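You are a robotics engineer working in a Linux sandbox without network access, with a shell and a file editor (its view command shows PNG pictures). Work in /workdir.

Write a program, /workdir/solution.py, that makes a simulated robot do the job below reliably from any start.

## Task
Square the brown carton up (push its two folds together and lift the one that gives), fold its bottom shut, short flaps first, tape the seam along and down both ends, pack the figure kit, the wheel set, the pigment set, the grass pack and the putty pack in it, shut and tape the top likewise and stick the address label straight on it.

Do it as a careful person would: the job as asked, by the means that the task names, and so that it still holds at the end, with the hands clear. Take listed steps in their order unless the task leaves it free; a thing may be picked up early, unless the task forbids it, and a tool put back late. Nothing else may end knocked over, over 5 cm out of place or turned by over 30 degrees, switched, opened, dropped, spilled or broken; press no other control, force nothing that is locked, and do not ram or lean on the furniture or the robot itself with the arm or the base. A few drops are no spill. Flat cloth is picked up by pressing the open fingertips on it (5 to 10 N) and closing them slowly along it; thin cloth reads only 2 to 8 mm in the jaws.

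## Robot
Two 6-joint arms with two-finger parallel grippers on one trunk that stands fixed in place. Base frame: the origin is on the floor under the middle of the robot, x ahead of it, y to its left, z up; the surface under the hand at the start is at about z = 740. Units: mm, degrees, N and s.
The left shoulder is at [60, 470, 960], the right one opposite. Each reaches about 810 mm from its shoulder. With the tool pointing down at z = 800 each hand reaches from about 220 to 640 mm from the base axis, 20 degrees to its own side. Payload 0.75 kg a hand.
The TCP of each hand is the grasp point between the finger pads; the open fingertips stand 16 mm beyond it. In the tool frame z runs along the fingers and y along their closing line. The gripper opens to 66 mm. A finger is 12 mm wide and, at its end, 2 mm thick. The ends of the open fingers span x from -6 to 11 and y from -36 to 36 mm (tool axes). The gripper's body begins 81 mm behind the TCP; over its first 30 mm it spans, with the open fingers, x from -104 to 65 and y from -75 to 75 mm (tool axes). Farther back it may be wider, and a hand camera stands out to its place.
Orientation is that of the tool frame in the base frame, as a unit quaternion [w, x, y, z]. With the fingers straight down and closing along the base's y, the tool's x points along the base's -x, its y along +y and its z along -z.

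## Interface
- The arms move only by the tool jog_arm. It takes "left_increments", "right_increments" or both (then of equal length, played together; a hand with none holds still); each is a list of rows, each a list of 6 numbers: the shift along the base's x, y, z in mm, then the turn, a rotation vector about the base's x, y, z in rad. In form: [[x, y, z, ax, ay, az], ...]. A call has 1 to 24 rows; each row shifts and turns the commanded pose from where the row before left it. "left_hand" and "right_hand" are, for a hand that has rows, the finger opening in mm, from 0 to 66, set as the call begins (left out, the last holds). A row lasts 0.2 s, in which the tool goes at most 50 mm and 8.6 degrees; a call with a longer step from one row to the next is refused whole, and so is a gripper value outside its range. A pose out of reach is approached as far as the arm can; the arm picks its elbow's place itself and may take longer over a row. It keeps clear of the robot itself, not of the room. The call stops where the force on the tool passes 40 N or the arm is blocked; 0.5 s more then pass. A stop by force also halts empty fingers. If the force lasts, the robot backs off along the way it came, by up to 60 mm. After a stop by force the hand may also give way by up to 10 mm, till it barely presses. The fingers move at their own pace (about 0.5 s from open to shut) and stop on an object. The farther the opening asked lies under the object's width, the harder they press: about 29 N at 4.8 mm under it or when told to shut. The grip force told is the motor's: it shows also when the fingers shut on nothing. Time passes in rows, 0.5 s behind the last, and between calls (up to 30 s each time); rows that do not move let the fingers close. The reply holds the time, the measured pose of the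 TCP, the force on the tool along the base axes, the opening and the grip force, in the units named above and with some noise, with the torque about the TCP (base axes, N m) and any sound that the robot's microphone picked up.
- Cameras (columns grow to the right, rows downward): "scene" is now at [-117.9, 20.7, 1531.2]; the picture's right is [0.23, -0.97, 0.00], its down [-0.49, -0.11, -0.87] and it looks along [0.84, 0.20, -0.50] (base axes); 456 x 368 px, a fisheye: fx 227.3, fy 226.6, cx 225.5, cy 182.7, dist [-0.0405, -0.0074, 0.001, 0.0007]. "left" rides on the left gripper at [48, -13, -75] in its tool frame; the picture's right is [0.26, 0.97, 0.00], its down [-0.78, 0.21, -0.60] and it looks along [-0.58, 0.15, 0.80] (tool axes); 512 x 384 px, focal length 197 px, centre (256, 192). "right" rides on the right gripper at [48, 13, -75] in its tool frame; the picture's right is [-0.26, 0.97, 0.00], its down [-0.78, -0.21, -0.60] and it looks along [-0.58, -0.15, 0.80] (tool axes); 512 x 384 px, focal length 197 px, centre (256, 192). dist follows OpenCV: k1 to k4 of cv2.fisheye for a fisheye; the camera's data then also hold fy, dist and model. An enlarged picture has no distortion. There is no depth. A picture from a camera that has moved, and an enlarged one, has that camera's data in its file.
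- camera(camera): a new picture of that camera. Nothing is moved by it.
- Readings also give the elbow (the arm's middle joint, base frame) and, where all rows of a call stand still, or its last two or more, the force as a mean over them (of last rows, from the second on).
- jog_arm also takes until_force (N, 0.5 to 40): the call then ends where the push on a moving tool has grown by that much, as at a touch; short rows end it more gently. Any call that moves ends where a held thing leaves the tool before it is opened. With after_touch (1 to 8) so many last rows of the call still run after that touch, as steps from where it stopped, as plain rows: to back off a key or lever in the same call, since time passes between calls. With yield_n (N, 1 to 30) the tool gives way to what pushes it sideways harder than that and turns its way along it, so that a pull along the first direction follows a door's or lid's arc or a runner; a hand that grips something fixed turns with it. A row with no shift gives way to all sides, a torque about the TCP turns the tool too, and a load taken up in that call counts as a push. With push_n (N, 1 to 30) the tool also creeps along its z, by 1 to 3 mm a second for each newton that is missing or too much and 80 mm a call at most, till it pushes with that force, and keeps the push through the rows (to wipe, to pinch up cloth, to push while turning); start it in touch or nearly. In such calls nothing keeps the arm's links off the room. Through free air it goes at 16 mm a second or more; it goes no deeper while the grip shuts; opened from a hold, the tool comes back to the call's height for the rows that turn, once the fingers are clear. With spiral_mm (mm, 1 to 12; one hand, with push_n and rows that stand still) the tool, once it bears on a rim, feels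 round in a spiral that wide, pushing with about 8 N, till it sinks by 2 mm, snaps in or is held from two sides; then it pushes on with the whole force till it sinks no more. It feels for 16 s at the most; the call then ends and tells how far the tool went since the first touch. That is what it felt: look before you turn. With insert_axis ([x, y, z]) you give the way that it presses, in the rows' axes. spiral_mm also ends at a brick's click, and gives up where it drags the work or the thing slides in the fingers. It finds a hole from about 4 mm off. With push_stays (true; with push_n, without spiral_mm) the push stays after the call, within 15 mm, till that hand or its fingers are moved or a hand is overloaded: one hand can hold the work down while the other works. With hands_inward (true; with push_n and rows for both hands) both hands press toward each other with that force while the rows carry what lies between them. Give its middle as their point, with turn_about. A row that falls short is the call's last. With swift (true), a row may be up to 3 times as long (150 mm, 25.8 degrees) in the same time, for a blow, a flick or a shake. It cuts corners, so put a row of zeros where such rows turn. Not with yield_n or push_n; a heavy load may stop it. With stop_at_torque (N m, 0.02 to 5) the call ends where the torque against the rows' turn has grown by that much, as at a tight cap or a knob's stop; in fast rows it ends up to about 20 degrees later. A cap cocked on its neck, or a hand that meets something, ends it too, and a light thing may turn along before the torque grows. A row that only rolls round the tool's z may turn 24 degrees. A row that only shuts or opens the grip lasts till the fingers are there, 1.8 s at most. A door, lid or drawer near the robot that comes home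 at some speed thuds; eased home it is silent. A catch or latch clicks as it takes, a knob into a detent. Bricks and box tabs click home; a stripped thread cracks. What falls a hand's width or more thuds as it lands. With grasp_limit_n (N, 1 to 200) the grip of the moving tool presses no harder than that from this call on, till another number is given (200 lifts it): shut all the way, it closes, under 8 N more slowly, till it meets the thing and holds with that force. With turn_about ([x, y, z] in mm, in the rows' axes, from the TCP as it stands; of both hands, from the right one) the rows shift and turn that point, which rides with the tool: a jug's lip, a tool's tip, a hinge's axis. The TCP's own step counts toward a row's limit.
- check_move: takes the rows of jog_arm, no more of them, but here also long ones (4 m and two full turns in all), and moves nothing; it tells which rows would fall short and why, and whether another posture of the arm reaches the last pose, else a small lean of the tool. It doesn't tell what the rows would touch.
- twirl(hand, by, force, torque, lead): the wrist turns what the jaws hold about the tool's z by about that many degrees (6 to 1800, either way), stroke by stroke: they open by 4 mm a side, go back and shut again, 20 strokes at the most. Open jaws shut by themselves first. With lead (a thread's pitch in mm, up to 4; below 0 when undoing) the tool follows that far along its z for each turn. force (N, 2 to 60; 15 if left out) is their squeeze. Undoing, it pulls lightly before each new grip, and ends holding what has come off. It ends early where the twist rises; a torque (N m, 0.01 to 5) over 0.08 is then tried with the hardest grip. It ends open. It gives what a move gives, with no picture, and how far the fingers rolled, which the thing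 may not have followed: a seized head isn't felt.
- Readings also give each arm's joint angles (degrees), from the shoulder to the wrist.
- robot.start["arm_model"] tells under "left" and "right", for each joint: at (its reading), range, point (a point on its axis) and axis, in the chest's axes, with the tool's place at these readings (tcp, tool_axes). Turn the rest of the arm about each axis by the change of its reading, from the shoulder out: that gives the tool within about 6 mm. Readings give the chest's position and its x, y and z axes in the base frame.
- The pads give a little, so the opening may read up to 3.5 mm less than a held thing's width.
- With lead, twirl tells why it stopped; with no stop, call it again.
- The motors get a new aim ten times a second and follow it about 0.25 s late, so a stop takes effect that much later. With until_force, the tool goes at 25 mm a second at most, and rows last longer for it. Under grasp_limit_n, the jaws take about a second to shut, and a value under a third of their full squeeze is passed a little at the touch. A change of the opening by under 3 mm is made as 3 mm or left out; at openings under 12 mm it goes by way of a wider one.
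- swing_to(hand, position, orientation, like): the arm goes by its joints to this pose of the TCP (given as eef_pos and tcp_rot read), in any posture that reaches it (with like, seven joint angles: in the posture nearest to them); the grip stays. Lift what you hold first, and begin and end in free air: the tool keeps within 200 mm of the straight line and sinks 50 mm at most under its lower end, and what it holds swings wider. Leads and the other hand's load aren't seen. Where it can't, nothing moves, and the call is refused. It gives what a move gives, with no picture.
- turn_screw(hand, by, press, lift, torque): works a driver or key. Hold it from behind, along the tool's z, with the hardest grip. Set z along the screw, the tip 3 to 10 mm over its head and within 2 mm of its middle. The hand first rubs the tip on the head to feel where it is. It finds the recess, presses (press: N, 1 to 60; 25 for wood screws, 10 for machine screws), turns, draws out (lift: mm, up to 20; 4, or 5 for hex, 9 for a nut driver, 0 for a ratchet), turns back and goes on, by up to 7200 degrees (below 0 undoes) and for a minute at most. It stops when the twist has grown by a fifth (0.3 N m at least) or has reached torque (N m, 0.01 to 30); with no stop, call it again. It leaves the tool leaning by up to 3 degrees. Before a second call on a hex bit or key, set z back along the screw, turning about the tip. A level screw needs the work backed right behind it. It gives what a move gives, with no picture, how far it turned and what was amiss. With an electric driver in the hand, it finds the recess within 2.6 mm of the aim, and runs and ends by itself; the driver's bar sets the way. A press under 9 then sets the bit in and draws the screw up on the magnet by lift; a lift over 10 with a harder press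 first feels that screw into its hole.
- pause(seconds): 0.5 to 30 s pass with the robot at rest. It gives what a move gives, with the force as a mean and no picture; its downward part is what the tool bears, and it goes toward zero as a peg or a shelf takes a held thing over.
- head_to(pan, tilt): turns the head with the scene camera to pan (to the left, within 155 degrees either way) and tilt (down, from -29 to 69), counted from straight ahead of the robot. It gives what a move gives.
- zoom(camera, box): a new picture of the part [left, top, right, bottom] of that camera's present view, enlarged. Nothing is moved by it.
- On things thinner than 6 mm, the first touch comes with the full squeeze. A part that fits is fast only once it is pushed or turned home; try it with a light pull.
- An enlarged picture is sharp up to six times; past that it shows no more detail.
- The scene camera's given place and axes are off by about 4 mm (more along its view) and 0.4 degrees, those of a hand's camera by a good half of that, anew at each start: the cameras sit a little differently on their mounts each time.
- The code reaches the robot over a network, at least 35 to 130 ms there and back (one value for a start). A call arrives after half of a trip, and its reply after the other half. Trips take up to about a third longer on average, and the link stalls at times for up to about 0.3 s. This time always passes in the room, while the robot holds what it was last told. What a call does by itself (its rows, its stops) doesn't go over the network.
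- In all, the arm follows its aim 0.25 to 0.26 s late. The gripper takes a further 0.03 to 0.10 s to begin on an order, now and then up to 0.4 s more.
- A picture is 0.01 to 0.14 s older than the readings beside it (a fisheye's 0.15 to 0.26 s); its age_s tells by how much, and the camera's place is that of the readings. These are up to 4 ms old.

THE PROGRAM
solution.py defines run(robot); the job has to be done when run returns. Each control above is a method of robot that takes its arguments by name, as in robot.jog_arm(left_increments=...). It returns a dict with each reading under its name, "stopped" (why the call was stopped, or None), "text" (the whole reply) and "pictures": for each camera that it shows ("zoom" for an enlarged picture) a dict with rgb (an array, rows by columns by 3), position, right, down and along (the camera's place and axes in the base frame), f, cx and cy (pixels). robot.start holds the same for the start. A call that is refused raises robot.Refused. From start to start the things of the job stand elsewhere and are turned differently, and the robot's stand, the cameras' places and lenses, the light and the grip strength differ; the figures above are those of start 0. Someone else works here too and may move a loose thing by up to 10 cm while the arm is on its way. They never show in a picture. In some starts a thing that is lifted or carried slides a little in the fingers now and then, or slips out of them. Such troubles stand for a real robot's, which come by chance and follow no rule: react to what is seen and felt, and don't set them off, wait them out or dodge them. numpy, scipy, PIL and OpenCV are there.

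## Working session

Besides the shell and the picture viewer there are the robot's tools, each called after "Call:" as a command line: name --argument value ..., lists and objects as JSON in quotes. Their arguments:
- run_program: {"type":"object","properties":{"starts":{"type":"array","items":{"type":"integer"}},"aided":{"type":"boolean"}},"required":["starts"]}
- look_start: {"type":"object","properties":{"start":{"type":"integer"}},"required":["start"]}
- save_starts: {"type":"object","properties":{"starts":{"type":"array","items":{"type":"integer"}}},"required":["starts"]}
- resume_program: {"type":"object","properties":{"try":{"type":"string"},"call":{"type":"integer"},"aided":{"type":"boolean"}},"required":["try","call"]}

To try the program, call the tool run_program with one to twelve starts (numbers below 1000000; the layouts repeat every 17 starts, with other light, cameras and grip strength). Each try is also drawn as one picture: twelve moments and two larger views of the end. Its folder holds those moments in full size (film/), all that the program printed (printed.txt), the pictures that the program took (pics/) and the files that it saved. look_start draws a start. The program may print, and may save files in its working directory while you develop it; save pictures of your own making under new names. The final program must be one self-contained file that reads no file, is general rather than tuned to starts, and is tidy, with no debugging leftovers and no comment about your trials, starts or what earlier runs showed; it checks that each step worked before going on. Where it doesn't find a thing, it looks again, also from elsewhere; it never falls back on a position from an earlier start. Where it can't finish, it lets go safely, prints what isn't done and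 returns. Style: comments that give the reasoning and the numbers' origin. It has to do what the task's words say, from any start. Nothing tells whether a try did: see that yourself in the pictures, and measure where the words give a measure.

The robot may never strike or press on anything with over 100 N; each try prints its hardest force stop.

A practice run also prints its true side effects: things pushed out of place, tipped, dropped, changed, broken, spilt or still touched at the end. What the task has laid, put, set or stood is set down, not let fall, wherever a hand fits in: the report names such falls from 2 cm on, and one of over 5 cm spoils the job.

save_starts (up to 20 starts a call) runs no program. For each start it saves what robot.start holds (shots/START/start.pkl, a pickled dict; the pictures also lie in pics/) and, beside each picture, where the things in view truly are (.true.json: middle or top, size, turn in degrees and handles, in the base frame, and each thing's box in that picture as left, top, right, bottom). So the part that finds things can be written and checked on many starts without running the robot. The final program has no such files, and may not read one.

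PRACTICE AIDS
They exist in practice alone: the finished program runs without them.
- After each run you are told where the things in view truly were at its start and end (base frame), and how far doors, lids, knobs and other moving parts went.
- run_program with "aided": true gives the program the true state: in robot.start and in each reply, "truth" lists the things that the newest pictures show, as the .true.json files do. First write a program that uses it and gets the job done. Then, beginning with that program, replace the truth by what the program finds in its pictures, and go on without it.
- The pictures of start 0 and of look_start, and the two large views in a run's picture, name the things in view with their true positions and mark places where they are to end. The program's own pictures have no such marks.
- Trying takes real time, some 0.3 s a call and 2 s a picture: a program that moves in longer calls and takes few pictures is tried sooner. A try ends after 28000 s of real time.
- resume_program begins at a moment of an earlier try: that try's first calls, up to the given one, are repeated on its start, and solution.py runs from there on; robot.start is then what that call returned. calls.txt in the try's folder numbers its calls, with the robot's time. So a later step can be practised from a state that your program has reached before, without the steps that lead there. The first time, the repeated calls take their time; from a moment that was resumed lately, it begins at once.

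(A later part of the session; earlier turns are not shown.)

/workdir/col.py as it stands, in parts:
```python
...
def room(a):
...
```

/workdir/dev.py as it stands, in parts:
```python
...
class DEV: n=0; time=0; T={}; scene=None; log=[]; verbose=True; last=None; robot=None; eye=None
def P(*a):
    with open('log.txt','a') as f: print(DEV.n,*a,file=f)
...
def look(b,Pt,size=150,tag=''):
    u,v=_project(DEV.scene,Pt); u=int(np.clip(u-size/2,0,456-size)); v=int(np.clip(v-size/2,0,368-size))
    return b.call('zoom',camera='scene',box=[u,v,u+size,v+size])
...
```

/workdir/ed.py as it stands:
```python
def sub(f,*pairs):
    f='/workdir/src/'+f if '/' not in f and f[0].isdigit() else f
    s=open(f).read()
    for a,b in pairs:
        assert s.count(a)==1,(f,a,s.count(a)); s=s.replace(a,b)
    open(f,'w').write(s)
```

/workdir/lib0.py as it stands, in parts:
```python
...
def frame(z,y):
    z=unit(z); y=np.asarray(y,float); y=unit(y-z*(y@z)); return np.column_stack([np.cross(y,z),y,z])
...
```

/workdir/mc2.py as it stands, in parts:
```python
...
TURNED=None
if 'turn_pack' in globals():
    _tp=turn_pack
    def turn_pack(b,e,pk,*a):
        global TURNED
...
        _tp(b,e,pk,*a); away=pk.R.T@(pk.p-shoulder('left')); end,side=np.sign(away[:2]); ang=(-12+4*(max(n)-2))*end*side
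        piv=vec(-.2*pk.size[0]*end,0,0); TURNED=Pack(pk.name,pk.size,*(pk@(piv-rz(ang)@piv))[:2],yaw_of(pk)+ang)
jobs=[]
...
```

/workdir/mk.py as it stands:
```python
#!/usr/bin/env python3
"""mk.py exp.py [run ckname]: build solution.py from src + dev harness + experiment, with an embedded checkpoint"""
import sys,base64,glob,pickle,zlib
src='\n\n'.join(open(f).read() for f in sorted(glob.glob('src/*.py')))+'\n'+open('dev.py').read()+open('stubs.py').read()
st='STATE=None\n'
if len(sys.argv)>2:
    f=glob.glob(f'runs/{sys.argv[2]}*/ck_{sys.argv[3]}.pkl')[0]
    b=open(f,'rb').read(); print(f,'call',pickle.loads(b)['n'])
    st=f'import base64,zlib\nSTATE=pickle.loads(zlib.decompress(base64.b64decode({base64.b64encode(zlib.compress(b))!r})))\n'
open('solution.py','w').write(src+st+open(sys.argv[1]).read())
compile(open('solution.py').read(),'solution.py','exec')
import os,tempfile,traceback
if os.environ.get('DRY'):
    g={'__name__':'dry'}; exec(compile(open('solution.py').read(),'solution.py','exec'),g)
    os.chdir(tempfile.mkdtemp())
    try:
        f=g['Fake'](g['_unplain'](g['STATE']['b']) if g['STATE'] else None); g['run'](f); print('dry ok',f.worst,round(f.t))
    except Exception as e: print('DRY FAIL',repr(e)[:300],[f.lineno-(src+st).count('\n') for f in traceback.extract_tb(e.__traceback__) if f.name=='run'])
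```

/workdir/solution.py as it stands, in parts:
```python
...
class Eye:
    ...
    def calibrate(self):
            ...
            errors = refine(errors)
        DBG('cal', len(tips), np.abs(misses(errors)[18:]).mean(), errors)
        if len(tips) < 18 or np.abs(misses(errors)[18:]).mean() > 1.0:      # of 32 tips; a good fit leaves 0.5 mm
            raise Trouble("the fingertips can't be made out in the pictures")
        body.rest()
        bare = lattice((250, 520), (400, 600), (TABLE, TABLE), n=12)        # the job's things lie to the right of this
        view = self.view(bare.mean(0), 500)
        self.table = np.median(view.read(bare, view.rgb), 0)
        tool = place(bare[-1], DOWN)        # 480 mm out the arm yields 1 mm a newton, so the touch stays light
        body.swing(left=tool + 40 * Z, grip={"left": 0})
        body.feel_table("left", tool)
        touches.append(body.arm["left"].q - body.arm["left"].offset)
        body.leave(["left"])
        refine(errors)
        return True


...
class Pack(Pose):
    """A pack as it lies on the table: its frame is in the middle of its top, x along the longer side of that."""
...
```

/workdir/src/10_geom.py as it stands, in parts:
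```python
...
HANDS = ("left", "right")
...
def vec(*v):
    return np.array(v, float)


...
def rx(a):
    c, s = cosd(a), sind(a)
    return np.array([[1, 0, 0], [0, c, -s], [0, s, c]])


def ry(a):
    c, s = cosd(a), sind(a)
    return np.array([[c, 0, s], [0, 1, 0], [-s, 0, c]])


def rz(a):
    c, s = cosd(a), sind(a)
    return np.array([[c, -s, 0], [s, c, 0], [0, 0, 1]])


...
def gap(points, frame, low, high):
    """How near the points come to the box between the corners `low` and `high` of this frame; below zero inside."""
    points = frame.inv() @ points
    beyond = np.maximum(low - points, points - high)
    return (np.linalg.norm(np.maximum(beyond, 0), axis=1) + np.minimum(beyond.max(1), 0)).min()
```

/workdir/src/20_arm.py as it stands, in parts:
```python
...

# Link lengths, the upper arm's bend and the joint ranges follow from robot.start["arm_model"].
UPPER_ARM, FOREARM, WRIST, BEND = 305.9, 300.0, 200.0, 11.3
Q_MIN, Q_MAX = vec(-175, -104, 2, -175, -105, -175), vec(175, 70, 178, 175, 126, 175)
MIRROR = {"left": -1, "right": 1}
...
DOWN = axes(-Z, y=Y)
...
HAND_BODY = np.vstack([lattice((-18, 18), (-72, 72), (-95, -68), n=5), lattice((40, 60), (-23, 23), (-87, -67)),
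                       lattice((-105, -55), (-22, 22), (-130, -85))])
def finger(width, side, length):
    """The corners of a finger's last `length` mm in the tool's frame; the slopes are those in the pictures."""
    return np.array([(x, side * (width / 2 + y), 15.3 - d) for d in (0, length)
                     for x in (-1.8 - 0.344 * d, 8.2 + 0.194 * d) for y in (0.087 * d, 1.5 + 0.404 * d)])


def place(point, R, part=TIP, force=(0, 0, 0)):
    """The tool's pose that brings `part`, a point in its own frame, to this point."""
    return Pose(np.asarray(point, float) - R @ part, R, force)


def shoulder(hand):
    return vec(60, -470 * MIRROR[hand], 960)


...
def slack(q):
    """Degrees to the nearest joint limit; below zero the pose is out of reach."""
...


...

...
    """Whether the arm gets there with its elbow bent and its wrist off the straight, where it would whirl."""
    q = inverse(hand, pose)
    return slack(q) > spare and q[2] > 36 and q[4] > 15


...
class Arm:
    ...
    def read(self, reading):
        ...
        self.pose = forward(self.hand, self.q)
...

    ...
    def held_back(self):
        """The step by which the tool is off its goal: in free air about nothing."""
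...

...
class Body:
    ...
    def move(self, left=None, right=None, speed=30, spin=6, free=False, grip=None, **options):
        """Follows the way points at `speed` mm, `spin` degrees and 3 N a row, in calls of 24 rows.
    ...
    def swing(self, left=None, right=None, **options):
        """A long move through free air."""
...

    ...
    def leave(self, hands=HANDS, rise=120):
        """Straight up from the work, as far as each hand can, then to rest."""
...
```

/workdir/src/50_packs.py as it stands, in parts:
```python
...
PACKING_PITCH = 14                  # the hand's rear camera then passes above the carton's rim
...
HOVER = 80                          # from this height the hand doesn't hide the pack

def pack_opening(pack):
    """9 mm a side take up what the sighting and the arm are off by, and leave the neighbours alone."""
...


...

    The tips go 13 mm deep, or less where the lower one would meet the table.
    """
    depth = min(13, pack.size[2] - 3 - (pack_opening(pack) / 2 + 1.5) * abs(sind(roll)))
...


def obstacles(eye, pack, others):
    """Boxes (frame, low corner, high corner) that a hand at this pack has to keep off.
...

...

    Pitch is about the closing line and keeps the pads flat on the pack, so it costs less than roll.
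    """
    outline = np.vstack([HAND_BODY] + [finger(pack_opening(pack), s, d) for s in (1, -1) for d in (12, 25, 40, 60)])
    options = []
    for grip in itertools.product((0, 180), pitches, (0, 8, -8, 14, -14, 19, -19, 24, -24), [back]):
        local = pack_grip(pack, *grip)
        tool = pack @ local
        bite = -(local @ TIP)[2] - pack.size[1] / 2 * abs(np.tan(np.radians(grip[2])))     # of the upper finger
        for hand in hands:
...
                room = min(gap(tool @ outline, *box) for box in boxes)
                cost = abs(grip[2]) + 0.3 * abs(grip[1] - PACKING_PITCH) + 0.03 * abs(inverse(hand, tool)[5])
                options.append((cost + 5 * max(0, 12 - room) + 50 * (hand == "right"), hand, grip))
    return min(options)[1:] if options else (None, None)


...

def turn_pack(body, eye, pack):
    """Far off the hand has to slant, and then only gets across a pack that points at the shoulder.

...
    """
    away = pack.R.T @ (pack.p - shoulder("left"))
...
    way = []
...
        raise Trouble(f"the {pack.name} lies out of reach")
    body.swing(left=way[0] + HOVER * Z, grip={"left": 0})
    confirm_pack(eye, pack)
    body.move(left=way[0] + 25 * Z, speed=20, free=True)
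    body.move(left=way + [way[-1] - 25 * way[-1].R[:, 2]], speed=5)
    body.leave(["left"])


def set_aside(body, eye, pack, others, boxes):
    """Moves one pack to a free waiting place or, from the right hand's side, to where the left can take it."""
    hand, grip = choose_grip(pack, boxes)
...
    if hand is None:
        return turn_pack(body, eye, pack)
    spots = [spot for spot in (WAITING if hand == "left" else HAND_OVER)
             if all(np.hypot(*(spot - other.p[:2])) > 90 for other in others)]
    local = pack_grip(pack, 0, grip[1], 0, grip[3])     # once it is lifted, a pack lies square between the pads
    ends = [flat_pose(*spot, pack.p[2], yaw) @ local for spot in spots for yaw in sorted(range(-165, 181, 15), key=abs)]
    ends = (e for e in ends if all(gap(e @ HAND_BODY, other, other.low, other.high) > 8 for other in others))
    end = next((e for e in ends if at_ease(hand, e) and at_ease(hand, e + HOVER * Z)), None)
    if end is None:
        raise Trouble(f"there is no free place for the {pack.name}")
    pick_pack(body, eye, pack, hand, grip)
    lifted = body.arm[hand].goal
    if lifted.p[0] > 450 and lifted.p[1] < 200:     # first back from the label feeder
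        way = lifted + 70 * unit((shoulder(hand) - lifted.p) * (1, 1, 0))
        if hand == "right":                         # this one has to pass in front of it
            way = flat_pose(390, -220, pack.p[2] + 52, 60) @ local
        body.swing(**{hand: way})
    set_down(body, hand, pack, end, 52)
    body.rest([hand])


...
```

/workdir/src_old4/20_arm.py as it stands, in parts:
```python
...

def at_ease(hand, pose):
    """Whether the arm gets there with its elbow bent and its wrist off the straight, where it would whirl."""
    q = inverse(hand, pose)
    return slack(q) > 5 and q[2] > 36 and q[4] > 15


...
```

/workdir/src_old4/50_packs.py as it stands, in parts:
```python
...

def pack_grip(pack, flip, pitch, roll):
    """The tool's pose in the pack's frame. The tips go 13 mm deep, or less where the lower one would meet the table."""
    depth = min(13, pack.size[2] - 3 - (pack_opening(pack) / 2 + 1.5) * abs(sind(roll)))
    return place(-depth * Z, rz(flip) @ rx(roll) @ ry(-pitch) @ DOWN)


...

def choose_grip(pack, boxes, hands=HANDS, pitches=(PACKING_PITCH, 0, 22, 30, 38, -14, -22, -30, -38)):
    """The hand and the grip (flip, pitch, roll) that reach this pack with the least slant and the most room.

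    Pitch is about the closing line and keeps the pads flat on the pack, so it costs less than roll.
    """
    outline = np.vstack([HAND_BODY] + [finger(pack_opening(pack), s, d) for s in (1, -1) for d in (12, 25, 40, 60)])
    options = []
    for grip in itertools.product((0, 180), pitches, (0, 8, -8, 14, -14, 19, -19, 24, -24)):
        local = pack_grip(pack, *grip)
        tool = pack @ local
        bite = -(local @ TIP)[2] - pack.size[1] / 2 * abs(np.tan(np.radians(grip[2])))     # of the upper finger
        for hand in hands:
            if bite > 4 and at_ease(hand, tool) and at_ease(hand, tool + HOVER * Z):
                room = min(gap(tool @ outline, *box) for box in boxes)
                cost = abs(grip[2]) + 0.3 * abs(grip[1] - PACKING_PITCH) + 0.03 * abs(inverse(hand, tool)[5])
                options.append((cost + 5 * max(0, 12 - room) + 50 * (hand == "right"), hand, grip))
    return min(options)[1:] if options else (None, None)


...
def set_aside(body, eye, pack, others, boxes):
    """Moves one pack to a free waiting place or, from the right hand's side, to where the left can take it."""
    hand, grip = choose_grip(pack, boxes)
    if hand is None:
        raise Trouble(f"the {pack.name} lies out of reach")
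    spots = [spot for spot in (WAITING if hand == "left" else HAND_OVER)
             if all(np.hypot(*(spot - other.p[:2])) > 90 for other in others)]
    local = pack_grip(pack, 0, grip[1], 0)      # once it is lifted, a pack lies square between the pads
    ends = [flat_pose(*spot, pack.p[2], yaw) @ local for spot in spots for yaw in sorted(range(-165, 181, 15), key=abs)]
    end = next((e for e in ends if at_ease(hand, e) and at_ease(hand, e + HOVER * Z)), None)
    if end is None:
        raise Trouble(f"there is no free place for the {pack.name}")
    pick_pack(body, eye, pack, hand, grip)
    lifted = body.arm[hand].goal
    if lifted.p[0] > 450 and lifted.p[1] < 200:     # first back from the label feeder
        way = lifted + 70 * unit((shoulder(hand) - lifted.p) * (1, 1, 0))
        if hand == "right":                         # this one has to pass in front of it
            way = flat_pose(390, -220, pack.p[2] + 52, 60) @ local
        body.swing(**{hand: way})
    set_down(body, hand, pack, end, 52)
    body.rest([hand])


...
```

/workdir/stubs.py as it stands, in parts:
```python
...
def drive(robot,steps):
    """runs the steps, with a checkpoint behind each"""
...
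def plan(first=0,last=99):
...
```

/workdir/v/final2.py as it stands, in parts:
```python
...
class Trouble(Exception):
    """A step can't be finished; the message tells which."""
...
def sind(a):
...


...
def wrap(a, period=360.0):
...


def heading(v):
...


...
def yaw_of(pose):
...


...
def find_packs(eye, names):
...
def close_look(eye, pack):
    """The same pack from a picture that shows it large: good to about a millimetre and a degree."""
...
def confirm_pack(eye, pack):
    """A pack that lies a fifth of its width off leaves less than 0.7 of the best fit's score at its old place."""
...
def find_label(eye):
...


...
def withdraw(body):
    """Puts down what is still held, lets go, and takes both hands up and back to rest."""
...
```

Call:
resume_program --try "103_start1016" --call 49 --aided true

```text
start 1016: the program ran to its end; ended at 139 s after 61 calls; force stops 0; side effects: none; picture: runs/106_start1016/film.png
truly, at the start (base frame, mm): brown carton middle [385.0, -167.0, 742.0], turned -118.0 degrees; figure kit middle [279.0, 139.0, 753.0], turned -36.0 degrees; brown carton inside top [350.0, -148.0, 818.0], turned -118.0 degrees; wheel set middle [421.0, 245.0, 755.0], turned -142.0 degrees; pigment set middle [341.0, 44.0, 757.0], turned 156.0 degrees; grass pack middle [458.0, 70.0, 752.0], turned -113.0 degrees; putty pack middle [617.0, 85.0, 754.0], turned -105.0 degrees; address label middle [581.0, -35.0, 815.0], turned -88.0 degrees; brown carton left wall middle [402.0, -136.0, 748.0], turned to 2.0 degrees (shut 90.0, open 0.0); brown carton back wall middle [315.0, -299.0, 751.0], turned to 178.0 degrees (shut 90.0, open 0.0); brown carton front top flap middle [459.0, -206.0, 742.0], turned to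 0.0 degrees (shut 90.0, open 0.0); brown carton front bottom flap middle [311.0, -127.0, 742.0], turned to 0.0 degrees (shut 90.0, open 0.0); brown carton left top flap middle [472.0, -173.0, 748.0], turned to 0.0 degrees (shut 90.0, open 0.0); brown carton left bottom flap middle [331.0, -98.0, 748.0], turned to 0.0 degrees (shut 90.0, open 0.0); brown carton back top flap middle [389.0, -338.0, 751.0], turned to 0.0 degrees (shut 90.0, open 0.0); brown carton back bottom flap middle [241.0, -259.0, 751.0], turned to 0.0 degrees (shut 90.0, open 0.0)
truly, at the end (base frame, mm): brown carton middle [385.0, -167.0, 742.0], turned -118.0 degrees; figure kit middle [279.0, 139.0, 753.0], turned -36.0 degrees; brown carton inside top [350.0, -148.0, 818.0], turned -118.0 degrees; wheel set middle [421.0, 245.0, 755.0], turned -142.0 degrees; pigment set middle [341.0, 44.0, 757.0], turned 156.0 degrees; grass pack middle [458.0, 70.0, 752.0], turned -113.0 degrees; putty pack middle [618.0, 88.0, 754.0], turned -105.0 degrees; address label middle [581.0, -35.0, 815.0], turned -88.0 degrees; brown carton back wall middle [315.0, -299.0, 751.0], turned to 178.0 degrees (shut 90.0, open 0.0); red tape gun middle [395.0, -468.0, 769.0], turned -3.0 degrees; brown carton back top flap middle [389.0, -338.0, 751.0], turned to 0.0 degrees (shut 90.0, open 0.0); brown carton back bottom flap middle [241.0, -259.0, 751.0], turned to 0.0 degrees (shut 90.0, open 0.0)
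truly, parts that move: brown carton left wall turns from 90 (shut) to 0 (open) degrees: 2 at the start, 2 to 2 on the way, 2 at the end; brown carton back wall turns from 90 (shut) to 0 (open) degrees: 178 at the start, 178 to 178 on the way, 178 at the end; brown carton front top flap turns from 90 (shut) to 0 (open) degrees: 0 at the start, 0 to 0 on the way, 0 at the end; brown carton front bottom flap turns from 90 (shut) to 0 (open) degrees: 0 at the start, 0 to 0 on the way, 0 at the end; brown carton left top flap turns from 90 (shut) to 0 (open) degrees: 0 at the start, 0 to 0 on the way, 0 at the end; brown carton left bottom flap turns from 90 (shut) to 0 (open) degrees: 0 at the start, 0 to 0 on the way, 0 at the end; brown carton back top flap turns from 90 (shut) to 0 (open) degrees: 0 at the start, 0 to 0 on the way, 0 at the end; brown carton back bottom flap turns from 90 (shut) to 0 (open) degrees: 0 at the start, 0 to 0 on the way, 0 at the end
```

```bash
cd /workdir && ./G 106 | tail -30
```

```text
== 106_start1016
34 cal 30 0.29996918965157776 [-1.7 -0.3 0.4 5.6 -0.7 1.4 0.9 0.2 0.1 -3.1 0.6 -0.5 2.8 -0.8 3.1 -0.2 0.3 0.4]
41 CK s00_calibrate t=117
43 see label 0.30 on its feeder [576. -39. 815.] 1.7 err [-4.9 -4. 0. ] -0.3
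45 packs put 0.57 [-2. -4.]1
46 packs put 0.66 [-3. -4.]0
51 along pressed 29.9 [-0.9 -0.4 -1.1] [-1. 0.4 4.5] (array([617., 85., 754.]), -105.0, 0)
53 along dragged [-3.1 -2.4 -2.5] [8.3 -9.6 -3.1] (array([618., 88., 754.]), -105.0, 0)
57 along moved [1. 3. 0.] 0.0 0 wanted [6.5 24.1 0. ]
59 packs put 0.58 [-3. -4.]-0
60 packs put 0.67 [-4. -4.]0
61 TROUBLE trial the left hand can't reach [592. 93. 847.] ['trial:2160', 'swing:380', 'arc_to:302', 'joints_for:228']
61 CK trouble61 t=138
61 GAVE UP
```

```bash
cd /workdir && cp src_old4/50_packs.py src/ && cat > /tmp/e.py <<'E'
exec(open('/workdir/ed.py').read())
sub('20_arm.py',
('''def at_ease(hand, pose):''','''def at_ease(hand, pose, spare=5):'''),
('''slack(q) > 5 and q[2] > 36''','''slack(q) > spare and q[2] > 36'''))
sub('50_packs.py',
('''def pack_grip(pack, flip, pitch, roll):
    """The tool's pose in the pack's frame. The tips go 13 mm deep, or less where the lower one would meet the table."""
    depth = min(13, pack.size[2] - 3 - (pack_opening(pack) / 2 + 1.5) * abs(sind(roll)))
    return place(-depth * Z, rz(flip) @ rx(roll) @ ry(-pitch) @ DOWN)
''','''def pack_grip(pack, flip, pitch, roll, back=0):
    """The tool's pose in the pack's frame, `back` mm short of its middle.

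    The tips go 13 mm deep, or less where the lower one would meet the table.
    """
    depth = min(13, pack.size[2] - 3 - (pack_opening(pack) / 2 + 1.5) * abs(sind(roll)))
    return place(rz(flip) @ (-back, 0, -depth), rz(flip) @ rx(roll) @ ry(-pitch) @ DOWN)
'''),
('''def choose_grip(pack, boxes, hands=HANDS, pitches=(PACKING_PITCH, 0, 22, 30, 38, -14, -22, -30, -38)):
    """The hand and the grip (flip, pitch, roll) that reach this pack with the least slant and the most room.
''','''def choose_grip(pack, boxes, hands=HANDS, pitches=PITCHES, back=0, spare=5):
    """The hand and the grip (flip, pitch, roll, back) that reach this pack with the least slant and the most room.
'''),
('''(0, 8, -8, 14, -14, 19, -19, 24, -24)):''','''(0, 8, -8, 14, -14, 19, -19, 24, -24), [back]):'''),
('''if bite > 4 and at_ease(hand, tool) and at_ease(hand, tool + HOVER * Z):''','''if bite > 4 and at_ease(hand, tool, spare) and at_ease(hand, tool + HOVER * Z, spare):'''),
('''HOVER = 80 ''','''PITCHES = (PACKING_PITCH, 0, 22, 30, 38, -14, -22, -30, -38)
FAR_PITCHES = range(30, 51, 2)      # at more than 50 degrees the hand's front camera would come near the table
HOVER = 80 '''),
('''def set_aside(body, eye, pack, others, boxes):''','''def turn_pack(body, eye, pack):
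    """Far off the hand has to slant, and then only gets across a pack that points at the shoulder.

    So this one is pushed round by its farther end, which makes it pivot a fifth of its length past its middle.
    """
    away = pack.R.T @ (pack.p - shoulder("left"))
    (end, side), (length, width, _) = np.sign(away[:2]), pack.size
    pivot, spot = vec(-0.2 * length * end, 0, 0), vec(0.36 * length * end, -(width / 2 + 3) * side, -11)
    way = []
    for angle in range(-12, int(abs(wrap(heading(away), 180))) - 20, 4):        # it begins a centimetre short
        point = pack @ (pivot + rz(end * side * angle) @ (spot - pivot))
        tools = (place(point, rz(yaw_of(pack) + heading(away)) @ ry(-pitch) @ DOWN) for pitch in FAR_PITCHES)
        way += [tool for tool in tools if at_ease("left", tool, 2)][:1]
    if len(way) < 6:        # it wouldn't turn by 8 degrees
        raise Trouble(f"the {pack.name} lies out of reach")
    body.swing(left=way[0] + HOVER * Z, grip={"left": 0})
    confirm_pack(eye, pack)
    body.move(left=way[0] + 25 * Z, speed=20, free=True)
    body.move(left=way + [way[-1] - 25 * way[-1].R[:, 2]], speed=5)
    body.leave(["left"])


def set_aside(body, eye, pack, others, boxes):'''),
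('''    if hand is None:
        raise Trouble(f"the {pack.name} lies out of reach")
    spots''','''    if hand is None:        # then by its nearer end, with the shoulder almost at its stop
        hand, grip = choose_grip(pack, boxes, ["left"], FAR_PITCHES, back=pack.size[0] / 2 - 13, spare=2)
    if hand is None:
        return turn_pack(body, eye, pack)
    spots'''),
('''    local = pack_grip(pack, 0, grip[1], 0)      # once''','''    local = pack_grip(pack, 0, grip[1], 0, grip[3])     # once'''),
('''    end = next((e for e in ends if at_ease(hand, e) and at_ease(hand, e + HOVER * Z)), None)
''','''    ends = (e for e in ends if all(gap(e @ HAND_BODY, other, other.low, other.high) > 8 for other in others))
    end = next((e for e in ends if at_ease(hand, e) and at_ease(hand, e + HOVER * Z)), None)
'''))
sub('/workdir/mc2.py',
("_tp(b,e,pk,*a); away","n=[]; mv=b.move; b.move=lambda *x,**k:(n.append(len(k['left']) if isinstance(k.get('left'),list) and k.get('speed')==5 else 0),mv(*x,**k))[1]\n        _tp(b,e,pk,*a); away"),
("ang=min(40,abs(wrap(heading(away),180)))*end*side","ang=(-12+4*(max(n)-2))*end*side"))
E
python3 /tmp/e.py; time OMP_NUM_THREADS=1 python3 mc2.py 16 | cut -c1-110
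```

```text
288 bad 13 turned Counter({0: 263, 1: 25})
0 put 691 112 D 726 off 89 1 the putty pack lies out of reach
1 put 656 63 D 722 off 90 1 the putty pack lies out of reach
1 put 649 8 D 748 off 86 0 the putty pack lies out of reach
4 put 676 62 D 739 off 46 0 the putty pack lies out of reach
11 put 698 55 D 761 off 45 0 the putty pack lies out of reach
11 put 679 52 D 747 off 46 0 the putty pack lies out of reach
11 put 685 65 D 744 off 45 0 the putty pack lies out of reach
11 put 718 91 D 760 off 42 0 the putty pack lies out of reach
11 put 706 96 D 747 off 42 0 the putty pack lies out of reach
11 put 693 73 D 748 off 44 0 the putty pack lies out of reach
11 put 719 103 D 755 off 41 0 the putty pack lies out of reach
11 put 682 48 D 752 off 46 0 the putty pack lies out of reach
16 gra 715 118 D 744 off 27 0 the grass pack lies out of reach
real	0m16.594s
user	0m28.339s
sys	0m0.547s
```

```bash
cd /workdir && cat > /tmp/e.py <<'E'
exec(open('/workdir/ed.py').read())
sub('50_packs.py',
('''    So this one is pushed round by its farther end, which makes it pivot a fifth of its length past its middle.
''','''    So this one is pushed round by its farther end. Its weight rests 22 mm from its middle on average, so a push
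    25 mm to one side makes it pivot 22 * 22 / 25 = 19 mm to the other.
'''),
('''vec(-0.2 * length * end, 0, 0)''','''vec(-19 * end, 0, 0)'''))
sub('/workdir/mc2.py',("piv=vec(-.2*pk.size[0]*end,0,0)","piv=vec(-19*end,0,0)"))
E
python3 /tmp/e.py; OMP_NUM_THREADS=1 python3 mc2.py 16 | head -1; cat > e2.py <<'E'
def run(robot):
    DEV.verbose=False
    drive(robot,plan(0,1))
E
python3 mk.py e2.py
```

```text
288 bad 13 turned Counter({0: 263, 1: 25})
```

Call:
run_program --starts '[1016]' --aided true

```text
start 1016: the program ran to its end; ended at 212 s after 142 calls; force stops 0; side effects: none; picture: runs/107_start1016/film.png
truly, at the start (base frame, mm): brown carton middle [385.0, -167.0, 742.0], turned -118.0 degrees; figure kit middle [279.0, 139.0, 753.0], turned -36.0 degrees; brown carton inside top [350.0, -148.0, 818.0], turned -118.0 degrees; wheel set middle [421.0, 245.0, 755.0], turned -142.0 degrees; pigment set middle [341.0, 44.0, 757.0], turned 156.0 degrees; grass pack middle [458.0, 70.0, 752.0], turned -113.0 degrees; putty pack middle [617.0, 85.0, 754.0], turned -105.0 degrees; address label middle [581.0, -35.0, 815.0], turned -88.0 degrees; brown carton left wall middle [402.0, -136.0, 748.0], turned to 2.0 degrees (shut 90.0, open 0.0); brown carton back wall middle [315.0, -299.0, 751.0], turned to 178.0 degrees (shut 90.0, open 0.0); brown carton front top flap middle [459.0, -206.0, 742.0], turned to 0.0 degrees (shut 90.0, open 0.0); brown carton front bottom flap middle [311.0, -127.0, 742.0], turned to 0.0 degrees (shut 90.0, open 0.0); brown carton left top flap middle [472.0, -173.0, 748.0], turned to 0.0 degrees (shut 90.0, open 0.0); brown carton left bottom flap middle [331.0, -98.0, 748.0], turned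 to 0.0 degrees (shut 90.0, open 0.0); brown carton back top flap middle [389.0, -338.0, 751.0], turned to 0.0 degrees (shut 90.0, open 0.0); brown carton back bottom flap middle [241.0, -259.0, 751.0], turned to 0.0 degrees (shut 90.0, open 0.0)
truly, at the end (base frame, mm): brown carton middle [385.0, -167.0, 742.0], turned -118.0 degrees; figure kit middle [425.0, 564.0, 753.0], turned 1.0 degrees; brown carton inside top [350.0, -148.0, 818.0], turned -118.0 degrees; wheel set middle [547.0, 614.0, 755.0], turned -179.0 degrees; pigment set middle [547.0, 374.0, 757.0], turned -179.0 degrees; grass pack middle [422.0, 445.0, 752.0], turned 1.0 degrees; putty pack middle [543.0, 485.0, 754.0], turned 0.0 degrees; address label middle [581.0, -35.0, 815.0], turned -88.0 degrees; brown carton back wall middle [315.0, -299.0, 751.0], turned to 178.0 degrees (shut 90.0, open 0.0); brown carton back top flap middle [389.0, -338.0, 751.0], turned to 0.0 degrees (shut 90.0, open 0.0); red tape gun middle [395.0, -468.0, 769.0], turned -3.0 degrees; brown carton back bottom flap middle [241.0, -259.0, 751.0], turned to 0.0 degrees (shut 90.0, open 0.0)
truly, parts that move: brown carton left wall turns from 90 (shut) to 0 (open) degrees: 2 at the start, 2 to 2 on the way, 2 at the end; brown carton back wall turns from 90 (shut) to 0 (open) degrees: 178 at the start, 178 to 178 on the way, 178 at the end; brown carton front top flap turns from 90 (shut) to 0 (open) degrees: 0 at the start, 0 to 0 on the way, 0 at the end; brown carton front bottom flap turns from 90 (shut) to 0 (open) degrees: 0 at the start, 0 to 0 on the way, 0 at the end; brown carton left top flap turns from 90 (shut) to 0 (open) degrees: 0 at the start, 0 to 0 on the way, 0 at the end; brown carton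 left bottom flap turns from 90 (shut) to 0 (open) degrees: 0 at the start, 0 to 0 on the way, 0 at the end; brown carton back top flap turns from 90 (shut) to 0 (open) degrees: 0 at the start, 0 to 0 on the way, 0 at the end; brown carton back bottom flap turns from 90 (shut) to 0 (open) degrees: 0 at the start, 0 to 0 on the way, 0 at the end
```

```bash
cd /workdir && ./G 107 | tail -50
```

```text
== 107_start1016
34 cal 31 0.37444845270538435 [-1.8 -0.1 0.3 5.6 -0.6 1.3 0.9 0.3 0. -3.2 0.6 -0.5 2.3 -1.4 3.2 -0.3 0.4 0.5]
41 CK s00_calibrate t=55
43 see label 0.29 on its feeder [577. -39. 815.] 1.7 err [-3.9 -4.3 0. ] -0.3
45 packs fig 0.53 [0. -4.]1; whe 0.70 [2. -5.]-1; pig 0.71 [-1. -4.]0; gra 0.63 [-1. -5.]1; put 0.56 [-2. -5.]0
46 packs whe 0.70 [1. -5.]-1
49 confirm wheel set 0.69 0.69
52 confirm wheel set 0.67 0.67
64 packs fig 0.53 [-0. -4.]0; whe 0.78 [2. -4.]0; pig 0.71 [-1. -4.]0; gra 0.63 [-1. -5.]1; put 0.56 [-2. -5.]-0
65 packs fig 0.69 [-1. -4.]0
68 confirm figure kit 0.62 0.63
71 confirm figure kit 0.46 0.47
83 packs fig 0.71 [1. -5.]-1; whe 0.78 [3. -4.]1; pig 0.71 [-1. -4.]0; gra 0.63 [-1. -5.]1; put 0.56 [-2. -5.]-0
84 packs put 0.66 [-2. -5.]0
87 confirm putty pack 0.65 0.65
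90 confirm putty pack 0.41 0.41
103 packs fig 0.71 [1. -5.]-1; whe 0.78 [2. -4.]0; pig 0.71 [-1. -4.]0; gra 0.63 [-1. -5.]1; put 0.58 [-1. -5.]0
104 packs gra 0.70 [-1. -5.]0
107 confirm grass pack 0.69 0.69
110 confirm grass pack 0.51 0.51
123 packs fig 0.71 [1. -5.]-1; whe 0.78 [2. -4.]0; pig 0.72 [-1. -4.]0; gra 0.54 [-0. -4.]2; put 0.58 [-1. -5.]0
124 packs pig 0.77 [-2. -4.]0
127 confirm pigment set 0.75 0.75
130 confirm pigment set 0.51 0.51
142 packs fig 0.71 [1. -5.]-1; whe 0.78 [2. -4.]0; pig 0.70 [-2. -6.]-1; gra 0.53 [-0. -4.]3; put 0.56 [-1. -5.]0
142 CK s01_clear_packs t=211
142 ALL DONE
```

```bash
cd /workdir && python3 mk.py e2.py && sed -i 's/place(bare\[-1\], DOWN)/place(vec(520,420,TABLE), DOWN)/' solution.py && grep -c "vec(520,420" solution.py
```

```text
1
```

Call:
resume_program --try "103_start1016" --call 102 --aided true

```text
start 1016: the program ran to its end; ended at 354 s after 173 calls; force stops 0; side effects: none; picture: runs/108_start1016/film.png
truly, at the start (base frame, mm): brown carton middle [385.0, -167.0, 742.0], turned -118.0 degrees; figure kit middle [279.0, 139.0, 753.0], turned -36.0 degrees; brown carton inside top [350.0, -148.0, 818.0], turned -118.0 degrees; wheel set middle [421.0, 245.0, 755.0], turned -142.0 degrees; pigment set middle [341.0, 44.0, 757.0], turned 156.0 degrees; grass pack middle [458.0, 70.0, 752.0], turned -113.0 degrees; putty pack middle [617.0, 85.0, 754.0], turned -105.0 degrees; address label middle [581.0, -35.0, 815.0], turned -88.0 degrees; brown carton left wall middle [402.0, -136.0, 748.0], turned to 2.0 degrees (shut 90.0, open 0.0); brown carton back wall middle [315.0, -299.0, 751.0], turned to 178.0 degrees (shut 90.0, open 0.0); brown carton front top flap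 middle [459.0, -206.0, 742.0], turned to 0.0 degrees (shut 90.0, open 0.0); brown carton front bottom flap middle [311.0, -127.0, 742.0], turned to 0.0 degrees (shut 90.0, open 0.0); brown carton left top flap middle [472.0, -173.0, 748.0], turned to 0.0 degrees (shut 90.0, open 0.0); brown carton left bottom flap middle [331.0, -98.0, 748.0], turned to 0.0 degrees (shut 90.0, open 0.0); brown carton back top flap middle [389.0, -338.0, 751.0], turned to 0.0 degrees (shut 90.0, open 0.0); brown carton back bottom flap middle [241.0, -259.0, 751.0], turned to 0.0 degrees (shut 90.0, open 0.0)
truly, at the end (base frame, mm): brown carton middle [385.0, -167.0, 742.0], turned -118.0 degrees; figure kit middle [426.0, 562.0, 753.0], turned 1.0 degrees; brown carton inside top [350.0, -148.0, 818.0], turned -118.0 degrees; wheel set middle [547.0, 612.0, 755.0], turned -179.0 degrees; pigment set middle [341.0, 44.0, 757.0], turned 156.0 degrees; grass pack middle [458.0, 70.0, 752.0], turned -113.0 degrees; putty pack middle [708.0, 119.0, 754.0], turned -94.0 degrees; address label middle [581.0, -35.0, 815.0], turned -88.0 degrees; brown carton back wall middle [315.0, -299.0, 751.0], turned to 178.0 degrees (shut 90.0, open 0.0); brown carton back top flap middle [389.0, -338.0, 751.0], turned to 0.0 degrees (shut 90.0, open 0.0); red tape gun middle [395.0, -468.0, 769.0], turned -3.0 degrees; brown carton back bottom flap middle [241.0, -259.0, 751.0], turned to 0.0 degrees (shut 90.0, open 0.0)
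truly, parts that move: brown carton left wall turns from 90 (shut) to 0 (open) degrees: 2 at the start, 2 to 2 on the way, 2 at the end; brown carton back wall turns from 90 (shut) to 0 (open) degrees: 178 at the start, 178 to 178 on the way, 178 at the end; brown carton front top flap turns from 90 (shut) to 0 (open) degrees: 0 at the start, 0 to 0 on the way, 0 at the end; brown carton front bottom flap turns from 90 (shut) to 0 (open) degrees: 0 at the start, 0 to 0 on the way, 0 at the end; brown carton left top flap turns from 90 (shut) to 0 (open) degrees: 0 at the start, 0 to 0 on the way, 0 at the end; brown carton left bottom flap turns from 90 (shut) to 0 (open) degrees: 0 at the start, 0 to 0 on the way, 0 at the end; brown carton back top flap turns from 90 (shut) to 0 (open) degrees: 0 at the start, 0 to 0 on the way, 0 at the end; brown carton back bottom flap turns from 90 (shut) to 0 (open) degrees: 0 at the start, 0 to 0 on the way, 0 at the end
```

```bash
cd /workdir && ./G 108 | tail -50
```

```text
81 packs put 0.66 [-2. -6.]0
81 TROUBLE clear_packs the putty pack lies out of reach ['clear_packs:1050', 'set_aside:1023', 'turn_pack:1009']
81 CK trouble81 t=246
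88 packs fig 0.70 [2. -5.]0; whe 0.79 [2. -4.]-1; pig 0.71 [-1. -4.]0; gra 0.62 [0. -5.]1; put 0.56 [-2. -6.]0
89 packs put 0.66 [-2. -6.]0
89 TROUBLE clear_packs the putty pack lies out of reach ['clear_packs:1050', 'set_aside:1023', 'turn_pack:1009']
89 CK trouble89 t=256
96 packs fig 0.71 [1. -5.]0; whe 0.79 [2. -4.]-1; pig 0.71 [-1. -4.]0; gra 0.63 [0. -5.]1; put 0.56 [-2. -6.]0
97 packs put 0.66 [-2. -6.]0
97 TROUBLE clear_packs the putty pack lies out of reach ['clear_packs:1050', 'set_aside:1023', 'turn_pack:1009']
97 CK trouble97 t=265
104 packs fig 0.71 [1. -5.]1; whe 0.79 [2. -4.]0; pig 0.71 [-1. -4.]0; gra 0.62 [0. -5.]1; put 0.56 [-2. -6.]0
105 packs put 0.66 [-2. -6.]0
105 TROUBLE clear_packs the putty pack lies out of reach ['clear_packs:1050', 'set_aside:1023', 'turn_pack:1009']
105 CK trouble105 t=274
112 packs fig 0.70 [2. -5.]0; whe 0.79 [2. -4.]-1; pig 0.71 [-0. -4.]0; gra 0.62 [0. -5.]1; put 0.56 [-2. -6.]0
113 packs put 0.66 [-2. -6.]0
113 TROUBLE clear_packs the putty pack lies out of reach ['clear_packs:1050', 'set_aside:1023', 'turn_pack:1009']
113 CK trouble113 t=283
120 packs fig 0.71 [1. -5.]1; whe 0.79 [2. -4.]-1; pig 0.71 [-0. -4.]0; gra 0.62 [0. -5.]1; put 0.56 [-2. -6.]0
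121 packs put 0.66 [-2. -6.]0
121 TROUBLE clear_packs the putty pack lies out of reach ['clear_packs:1050', 'set_aside:1023', 'turn_pack:1009']
121 CK trouble121 t=292
128 packs fig 0.71 [2. -5.]0; whe 0.79 [2. -4.]-1; pig 0.71 [-0. -4.]0; gra 0.62 [0. -5.]1; put 0.56 [-2. -6.]0
129 packs put 0.66 [-2. -6.]0
129 TROUBLE clear_packs the putty pack lies out of reach ['clear_packs:1050', 'set_aside:1023', 'turn_pack:1009']
129 CK trouble129 t=301
136 packs fig 0.71 [1. -5.]1; whe 0.79 [2. -4.]0; pig 0.71 [-0. -4.]0; gra 0.62 [0. -5.]1; put 0.56 [-2. -6.]0
137 packs put 0.66 [-2. -6.]0
137 TROUBLE clear_packs the putty pack lies out of reach ['clear_packs:1050', 'set_aside:1023', 'turn_pack:1009']
137 CK trouble137 t=310
144 packs fig 0.71 [1. -5.]1; whe 0.79 [2. -4.]0; pig 0.71 [-1. -4.]0; gra 0.62 [0. -5.]1; put 0.55 [-2. -6.]0
145 packs put 0.66 [-2. -6.]0
145 TROUBLE clear_packs the putty pack lies out of reach ['clear_packs:1050', 'set_aside:1023', 'turn_pack:1009']
145 CK trouble145 t=319
152 packs fig 0.71 [2. -5.]0; whe 0.79 [2. -4.]-1; pig 0.71 [-1. -4.]0; gra 0.62 [0. -5.]1; put 0.56 [-2. -6.]0
153 packs put 0.66 [-2. -6.]0
153 TROUBLE clear_packs the putty pack lies out of reach ['clear_packs:1050', 'set_aside:1023', 'turn_pack:1009']
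153 CK trouble153 t=328
160 packs fig 0.71 [1. -5.]1; whe 0.79 [2. -4.]0; pig 0.68 [-0. -4.]0; gra 0.62 [0. -5.]1; put 0.56 [-2. -6.]0
161 packs put 0.66 [-2. -6.]0
161 TROUBLE clear_packs the putty pack lies out of reach ['clear_packs:1050', 'set_aside:1023', 'turn_pack:1009']
161 CK trouble161 t=337
168 packs fig 0.71 [1. -5.]1; whe 0.79 [2. -4.]0; pig 0.71 [-1. -4.]0; gra 0.62 [0. -5.]1; put 0.56 [-2. -6.]0
169 packs put 0.66 [-2. -6.]0
169 TROUBLE clear_packs the putty pack lies out of reach ['clear_packs:1050', 'set_aside:1023', 'turn_pack:1009']
169 CK trouble169 t=346
173 TROUBLE s01_clear_packs the putty pack lies out of reach ['<lambda>:2148', 'see_through:1906']
173 CK trouble173 t=354
173 GAVE UP
```

```bash
cd /workdir && cat > e2.py <<'E'
def run(robot):
    DEV.verbose=False
    def tp(b,eye):
        look(b,vec(620,100,754),90); t=DEV.T['putty pack']; return np.array(t['centre']),t['yaw'],t['tilt']
    def trial(b,eye):
        eye.feeder=find_label(eye)
        for name,lean,spin,opening,s,along in (('shut46',46,0,0,9,10),('open30',46,30,36,9,27),('open45',44,45,34,8,29),('shut36',36,0,0,9,10)):
          try:
            pack=close_look(eye,find_packs(eye,['putty pack'])['putty pack'])
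            c0=tp(b,eye)
            n=pack.R[:,1]*np.sign(pack.R[0,1]); h=heading(n); left=rz(90)@n
            R=rz(h)@ry(-lean)@DOWN@rz(spin)
            if R[2,1]*(R[:,1]@left)>0: R=rz(h)@ry(-lean)@DOWN@rz(-spin)
            side=-np.sign(R[:,1]@left)
            part=vec(8.2+.194*s,side*(opening/2+.087*s),15.3-s)
            at=lambda u,z: place(pack.p+(15+u)*n+along*left+z*Z,R,part)
            b.swing(left=at(3,80),grip={'left':opening})
            b.move(left=at(3,25),speed=20,free=True)
            b.move(left=at(3,0),speed=4)
            P(name,'down',b.arm['left'].width,b.arm['left'].held_back()[:3],tp(b,eye))
            b.move(left=at(-17,0),speed=4)
            P(name,'dragged',b.arm['left'].held_back()[:3],b.arm['left'].force,tp(b,eye))
            b.move(left=[at(-15,4),at(-15,30)],speed=8)
            b.leave(['left'])
            c1=tp(b,eye); P(name,'moved',c1[0]-c0[0],c1[1]-c0[1],c1[2],'wanted',-17*n)
          except Trouble as t: P(name,t); withdraw(b)
    drive(robot,plan(0,0)+[trial])
E
python3 mk.py e2.py
```

```text
(no output)
```

Call:
resume_program --try "103_start1016" --call 49 --aided true

```text
start 1016: the program ran to its end; ended at 193 s after 99 calls; force stops 0; side effects: none; picture: runs/109_start1016/film.png
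truly, at the start (base frame, mm): brown carton middle [385.0, -167.0, 742.0], turned -118.0 degrees; figure kit middle [279.0, 139.0, 753.0], turned -36.0 degrees; brown carton inside top [350.0, -148.0, 818.0], turned -118.0 degrees; wheel set middle [421.0, 245.0, 755.0], turned -142.0 degrees; pigment set middle [341.0, 44.0, 757.0], turned 156.0 degrees; grass pack middle [458.0, 70.0, 752.0], turned -113.0 degrees; putty pack middle [617.0, 85.0, 754.0], turned -105.0 degrees; address label middle [581.0, -35.0, 815.0], turned -88.0 degrees; brown carton left wall middle [402.0, -136.0, 748.0], turned to 2.0 degrees (shut 90.0, open 0.0); brown carton back wall middle [315.0, -299.0, 751.0], turned to 178.0 degrees (shut 90.0, open 0.0); brown carton front top flap middle [459.0, -206.0, 742.0], turned to 0.0 degrees (shut 90.0, open 0.0); brown carton front bottom flap middle [311.0, -127.0, 742.0], turned to 0.0 degrees (shut 90.0, open 0.0); brown carton left top flap middle [472.0, -173.0, 748.0], turned to 0.0 degrees (shut 90.0, open 0.0); brown carton left bottom flap middle [331.0, -98.0, 748.0], turned to 0.0 degrees (shut 90.0, open 0.0); brown carton back top flap middle [389.0, -338.0, 751.0], turned to 0.0 degrees (shut 90.0, open 0.0); brown carton back bottom flap middle [241.0, -259.0, 751.0], turned to 0.0 degrees (shut 90.0, open 0.0)
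truly, at the end (base frame, mm): brown carton middle [385.0, -167.0, 742.0], turned -118.0 degrees; figure kit middle [279.0, 139.0, 753.0], turned -36.0 degrees; brown carton inside top [350.0, -148.0, 818.0], turned -118.0 degrees; wheel set middle [421.0, 245.0, 755.0], turned -142.0 degrees; pigment set middle [341.0, 44.0, 757.0], turned 156.0 degrees; grass pack middle [458.0, 70.0, 752.0], turned -113.0 degrees; putty pack middle [559.0, 98.0, 754.0], turned -81.0 degrees; address label middle [581.0, -35.0, 815.0], turned -88.0 degrees; brown carton back wall middle [315.0, -299.0, 751.0], turned to 178.0 degrees (shut 90.0, open 0.0); red tape gun middle [395.0, -468.0, 769.0], turned -3.0 degrees; brown carton back top flap middle [389.0, -338.0, 751.0], turned to 0.0 degrees (shut 90.0, open 0.0); brown carton back bottom flap middle [241.0, -259.0, 751.0], turned to 0.0 degrees (shut 90.0, open 0.0)
truly, parts that move: brown carton left wall turns from 90 (shut) to 0 (open) degrees: 2 at the start, 2 to 2 on the way, 2 at the end; brown carton back wall turns from 90 (shut) to 0 (open) degrees: 178 at the start, 178 to 178 on the way, 178 at the end; brown carton front top flap turns from 90 (shut) to 0 (open) degrees: 0 at the start, 0 to 0 on the way, 0 at the end; brown carton front bottom flap turns from 90 (shut) to 0 (open) degrees: 0 at the start, 0 to 0 on the way, 0 at the end; brown carton left top flap turns from 90 (shut) to 0 (open) degrees: 0 at the start, 0 to 0 on the way, 0 at the end; brown carton left bottom flap turns from 90 (shut) to 0 (open) degrees: 0 at the start, 0 to 0 on the way, 0 at the end; brown carton back top flap turns from 90 (shut) to 0 (open) degrees: 0 at the start, 0 to 0 on the way, 0 at the end; brown carton back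 bottom flap turns from 90 (shut) to 0 (open) degrees: 0 at the start, 0 to 0 on the way, 0 at the end
```

```bash
cd /workdir && ./G 109 'shut|open|TROU|GAVE' | tail -30
```

```text
== 109_start1016
51 shut46 down 0.0 [1.3 -2.2 6.3] (array([617., 85., 754.]), -105.0, 0)
53 shut46 dragged [2.8 3.2 -1.1] [11.7 -10.9 -4.8] (array([603., 92., 754.]), -103.0, 0)
57 shut46 moved [-15. 7. 0.] 2.0 0 wanted [-16.4 4.4 0. ]
65 open30 down 36.0 [0.8 -3.3 4.8] (array([602., 92., 754.]), -103.0, 0)
67 open30 dragged [-0. 1.4 -2.2] [9.6 -8.2 -5.7] (array([587., 96., 754.]), -97.0, 0)
71 open30 moved [-16. 4. 0.] 6.0 0 wanted [-16.6 3.8 0. ]
79 open45 down 33.0 [2.2 -0.4 2.1] (array([586., 96., 754.]), -97.0, 0)
81 open45 dragged [2.7 2.5 -3.3] [10.1 -8.9 -6.5] (array([575., 97., 754.]), -85.0, 0)
85 open45 moved [-12. 1. 0.] 12.0 0 wanted [-16.9 2.1 -0. ]
93 shut36 down 0.0 [0.3 0. -2.1] (array([574., 97., 754.]), -85.0, 0)
95 shut36 dragged [6.3 4.1 -2.8] [13.3 -11.5 -3.4] (array([560., 98., 754.]), -81.0, 0)
99 shut36 moved [-15. 1. 0.] 4.0 0 wanted [-16.9 -1.5 0. ]
```

```bash
cd /workdir && python3 - <<'E'
exec(open('/workdir/ed.py').read())
s=open('src/50_packs.py').read()
a=s.index('def turn_pack'); b=s.index('def set_aside')
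s=s[:a]+'''def hook_pack(body, eye, pack, boxes):
    """Far off the hand has to slant, and then only gets across a pack that points at the shoulder.

    So a finger reaches 9 mm over this one's far side, by its nearer end, and draws it in, which turns it too.
    A roll of 30 degrees brings that finger ahead; the other one hangs lower, beyond the pack's end.
    """
    away = pack.p - shoulder("left")
    (end, side), (length, width, _) = np.sign(away @ pack.R[:, :2]), pack.size
    edge, out = pack @ vec((13 - length / 2) * end, (width / 2 + 2) * side, 0), side * pack.R[:, 1]
    for pitch in FAR_PITCHES:
        R = rz(heading(away)) @ ry(-pitch) @ DOWN @ rz(-30 * end * side)
        tool = place(edge, R, finger(36, -end * side, 9)[6])        # the edge of its pad that faces down
        room = min(gap((tool - pull * out) @ HAND_BODY, *box) for box in boxes for pull in (0, 45))
        if at_ease("left", tool, 1.6) and room > 3:
            break
    else:
        raise Trouble(f"the {pack.name} lies out of reach")
    body.swing(left=tool + HOVER * Z, grip={"left": 36})
    confirm_pack(eye, pack)
    body.move(left=tool + 25 * Z, speed=20, free=True)
    body.move(left=[tool, tool - 45 * out, tool - 40 * out + 30 * Z], speed=5)
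    body.leave(["left"])


'''+s[b:]
s=s.replace('return turn_pack(body, eye, pack)','return hook_pack(body, eye, pack, boxes)')
open('src/50_packs.py','w').write(s)
sub('20_arm.py',('''# Link lengths, the upper arm's bend and the joint ranges follow from robot.start["arm_model"].
''','''# Link lengths, the upper arm's bend and the joint ranges follow from robot.start["arm_model"]. The shoulder is given
# a degree more: stretched out, it sags that far past its command, and goals keep 1.5 degrees off these limits.
'''),('vec(175, 70, 178','vec(175, 71, 178'))
m=open('mc2.py').read()
a=m.index("if 'turn_pack' in"); b=m.index('jobs=[]')
m=m[:a]+'''_tp=hook_pack
def hook_pack(b,e,pk,*a):
    global TURNED
    _tp(b,e,pk,*a); end,side=np.sign((pk.p-shoulder('left'))@pk.R[:,:2])
    TURNED=Pack(pk.name,pk.size,*(pk.p-32*side*pk.R[:,1])[:2],yaw_of(pk)+20*end*side)
_pp=pick_pack
def pick_pack(b,e,pk,hand,grip):
    o=np.vstack([HAND_BODY]+[finger(pack_opening(pk),s,d) for s in (1,-1) for d in (12,25,40,60)]); t=pk@pack_grip(pk,*grip)
    r=[round(gap(t@o,*x)) for x in obstacles(e,pk,[])]
    if min(r)<3: print('ROOM',pk.name,pk.p.round(),grip,r,(t@HAND_BODY)[:,2].min().round())
    _pp(b,e,pk,hand,grip)
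'''+m[b:]
open('mc2.py','w').write(m)
E
OMP_NUM_THREADS=1 python3 mc2.py 16 | cut -c1-130;  cat > e2.py <<'E'
def run(robot):
    DEV.verbose=False
    drive(robot,plan(0,1))
E
python3 mk.py e2.py && sed -i 's/place(bare\[-1\], DOWN)/place(vec(520,420,TABLE), DOWN)/' solution.py
```

```text
ROOM grass pack [670.  85. 764.] (180, 34, -14, 16.0) [-11, 136, 358] 781.0
ROOM grass pack [670.  90. 764.] (180, 32, -14, 16.0) [-6, 140, 359] 784.0
288 bad 11 turned Counter({0: 265, 1: 23})
0 put 691 112 D 726 off 89 0 the putty pack lies out of reach
1 put 656 63 D 722 off 90 0 the putty pack lies out of reach
1 put 649 8 D 748 off 86 0 the putty pack lies out of reach
11 put 698 55 D 761 off 45 0 the putty pack lies out of reach
11 put 679 52 D 747 off 46 0 the putty pack lies out of reach
11 put 685 65 D 744 off 45 0 the putty pack lies out of reach
11 put 718 91 D 760 off 42 0 the putty pack lies out of reach
11 put 706 96 D 747 off 42 0 the putty pack lies out of reach
11 put 693 73 D 748 off 44 0 the putty pack lies out of reach
11 put 719 103 D 755 off 41 0 the putty pack lies out of reach
11 put 682 48 D 752 off 46 0 the putty pack lies out of reach
```

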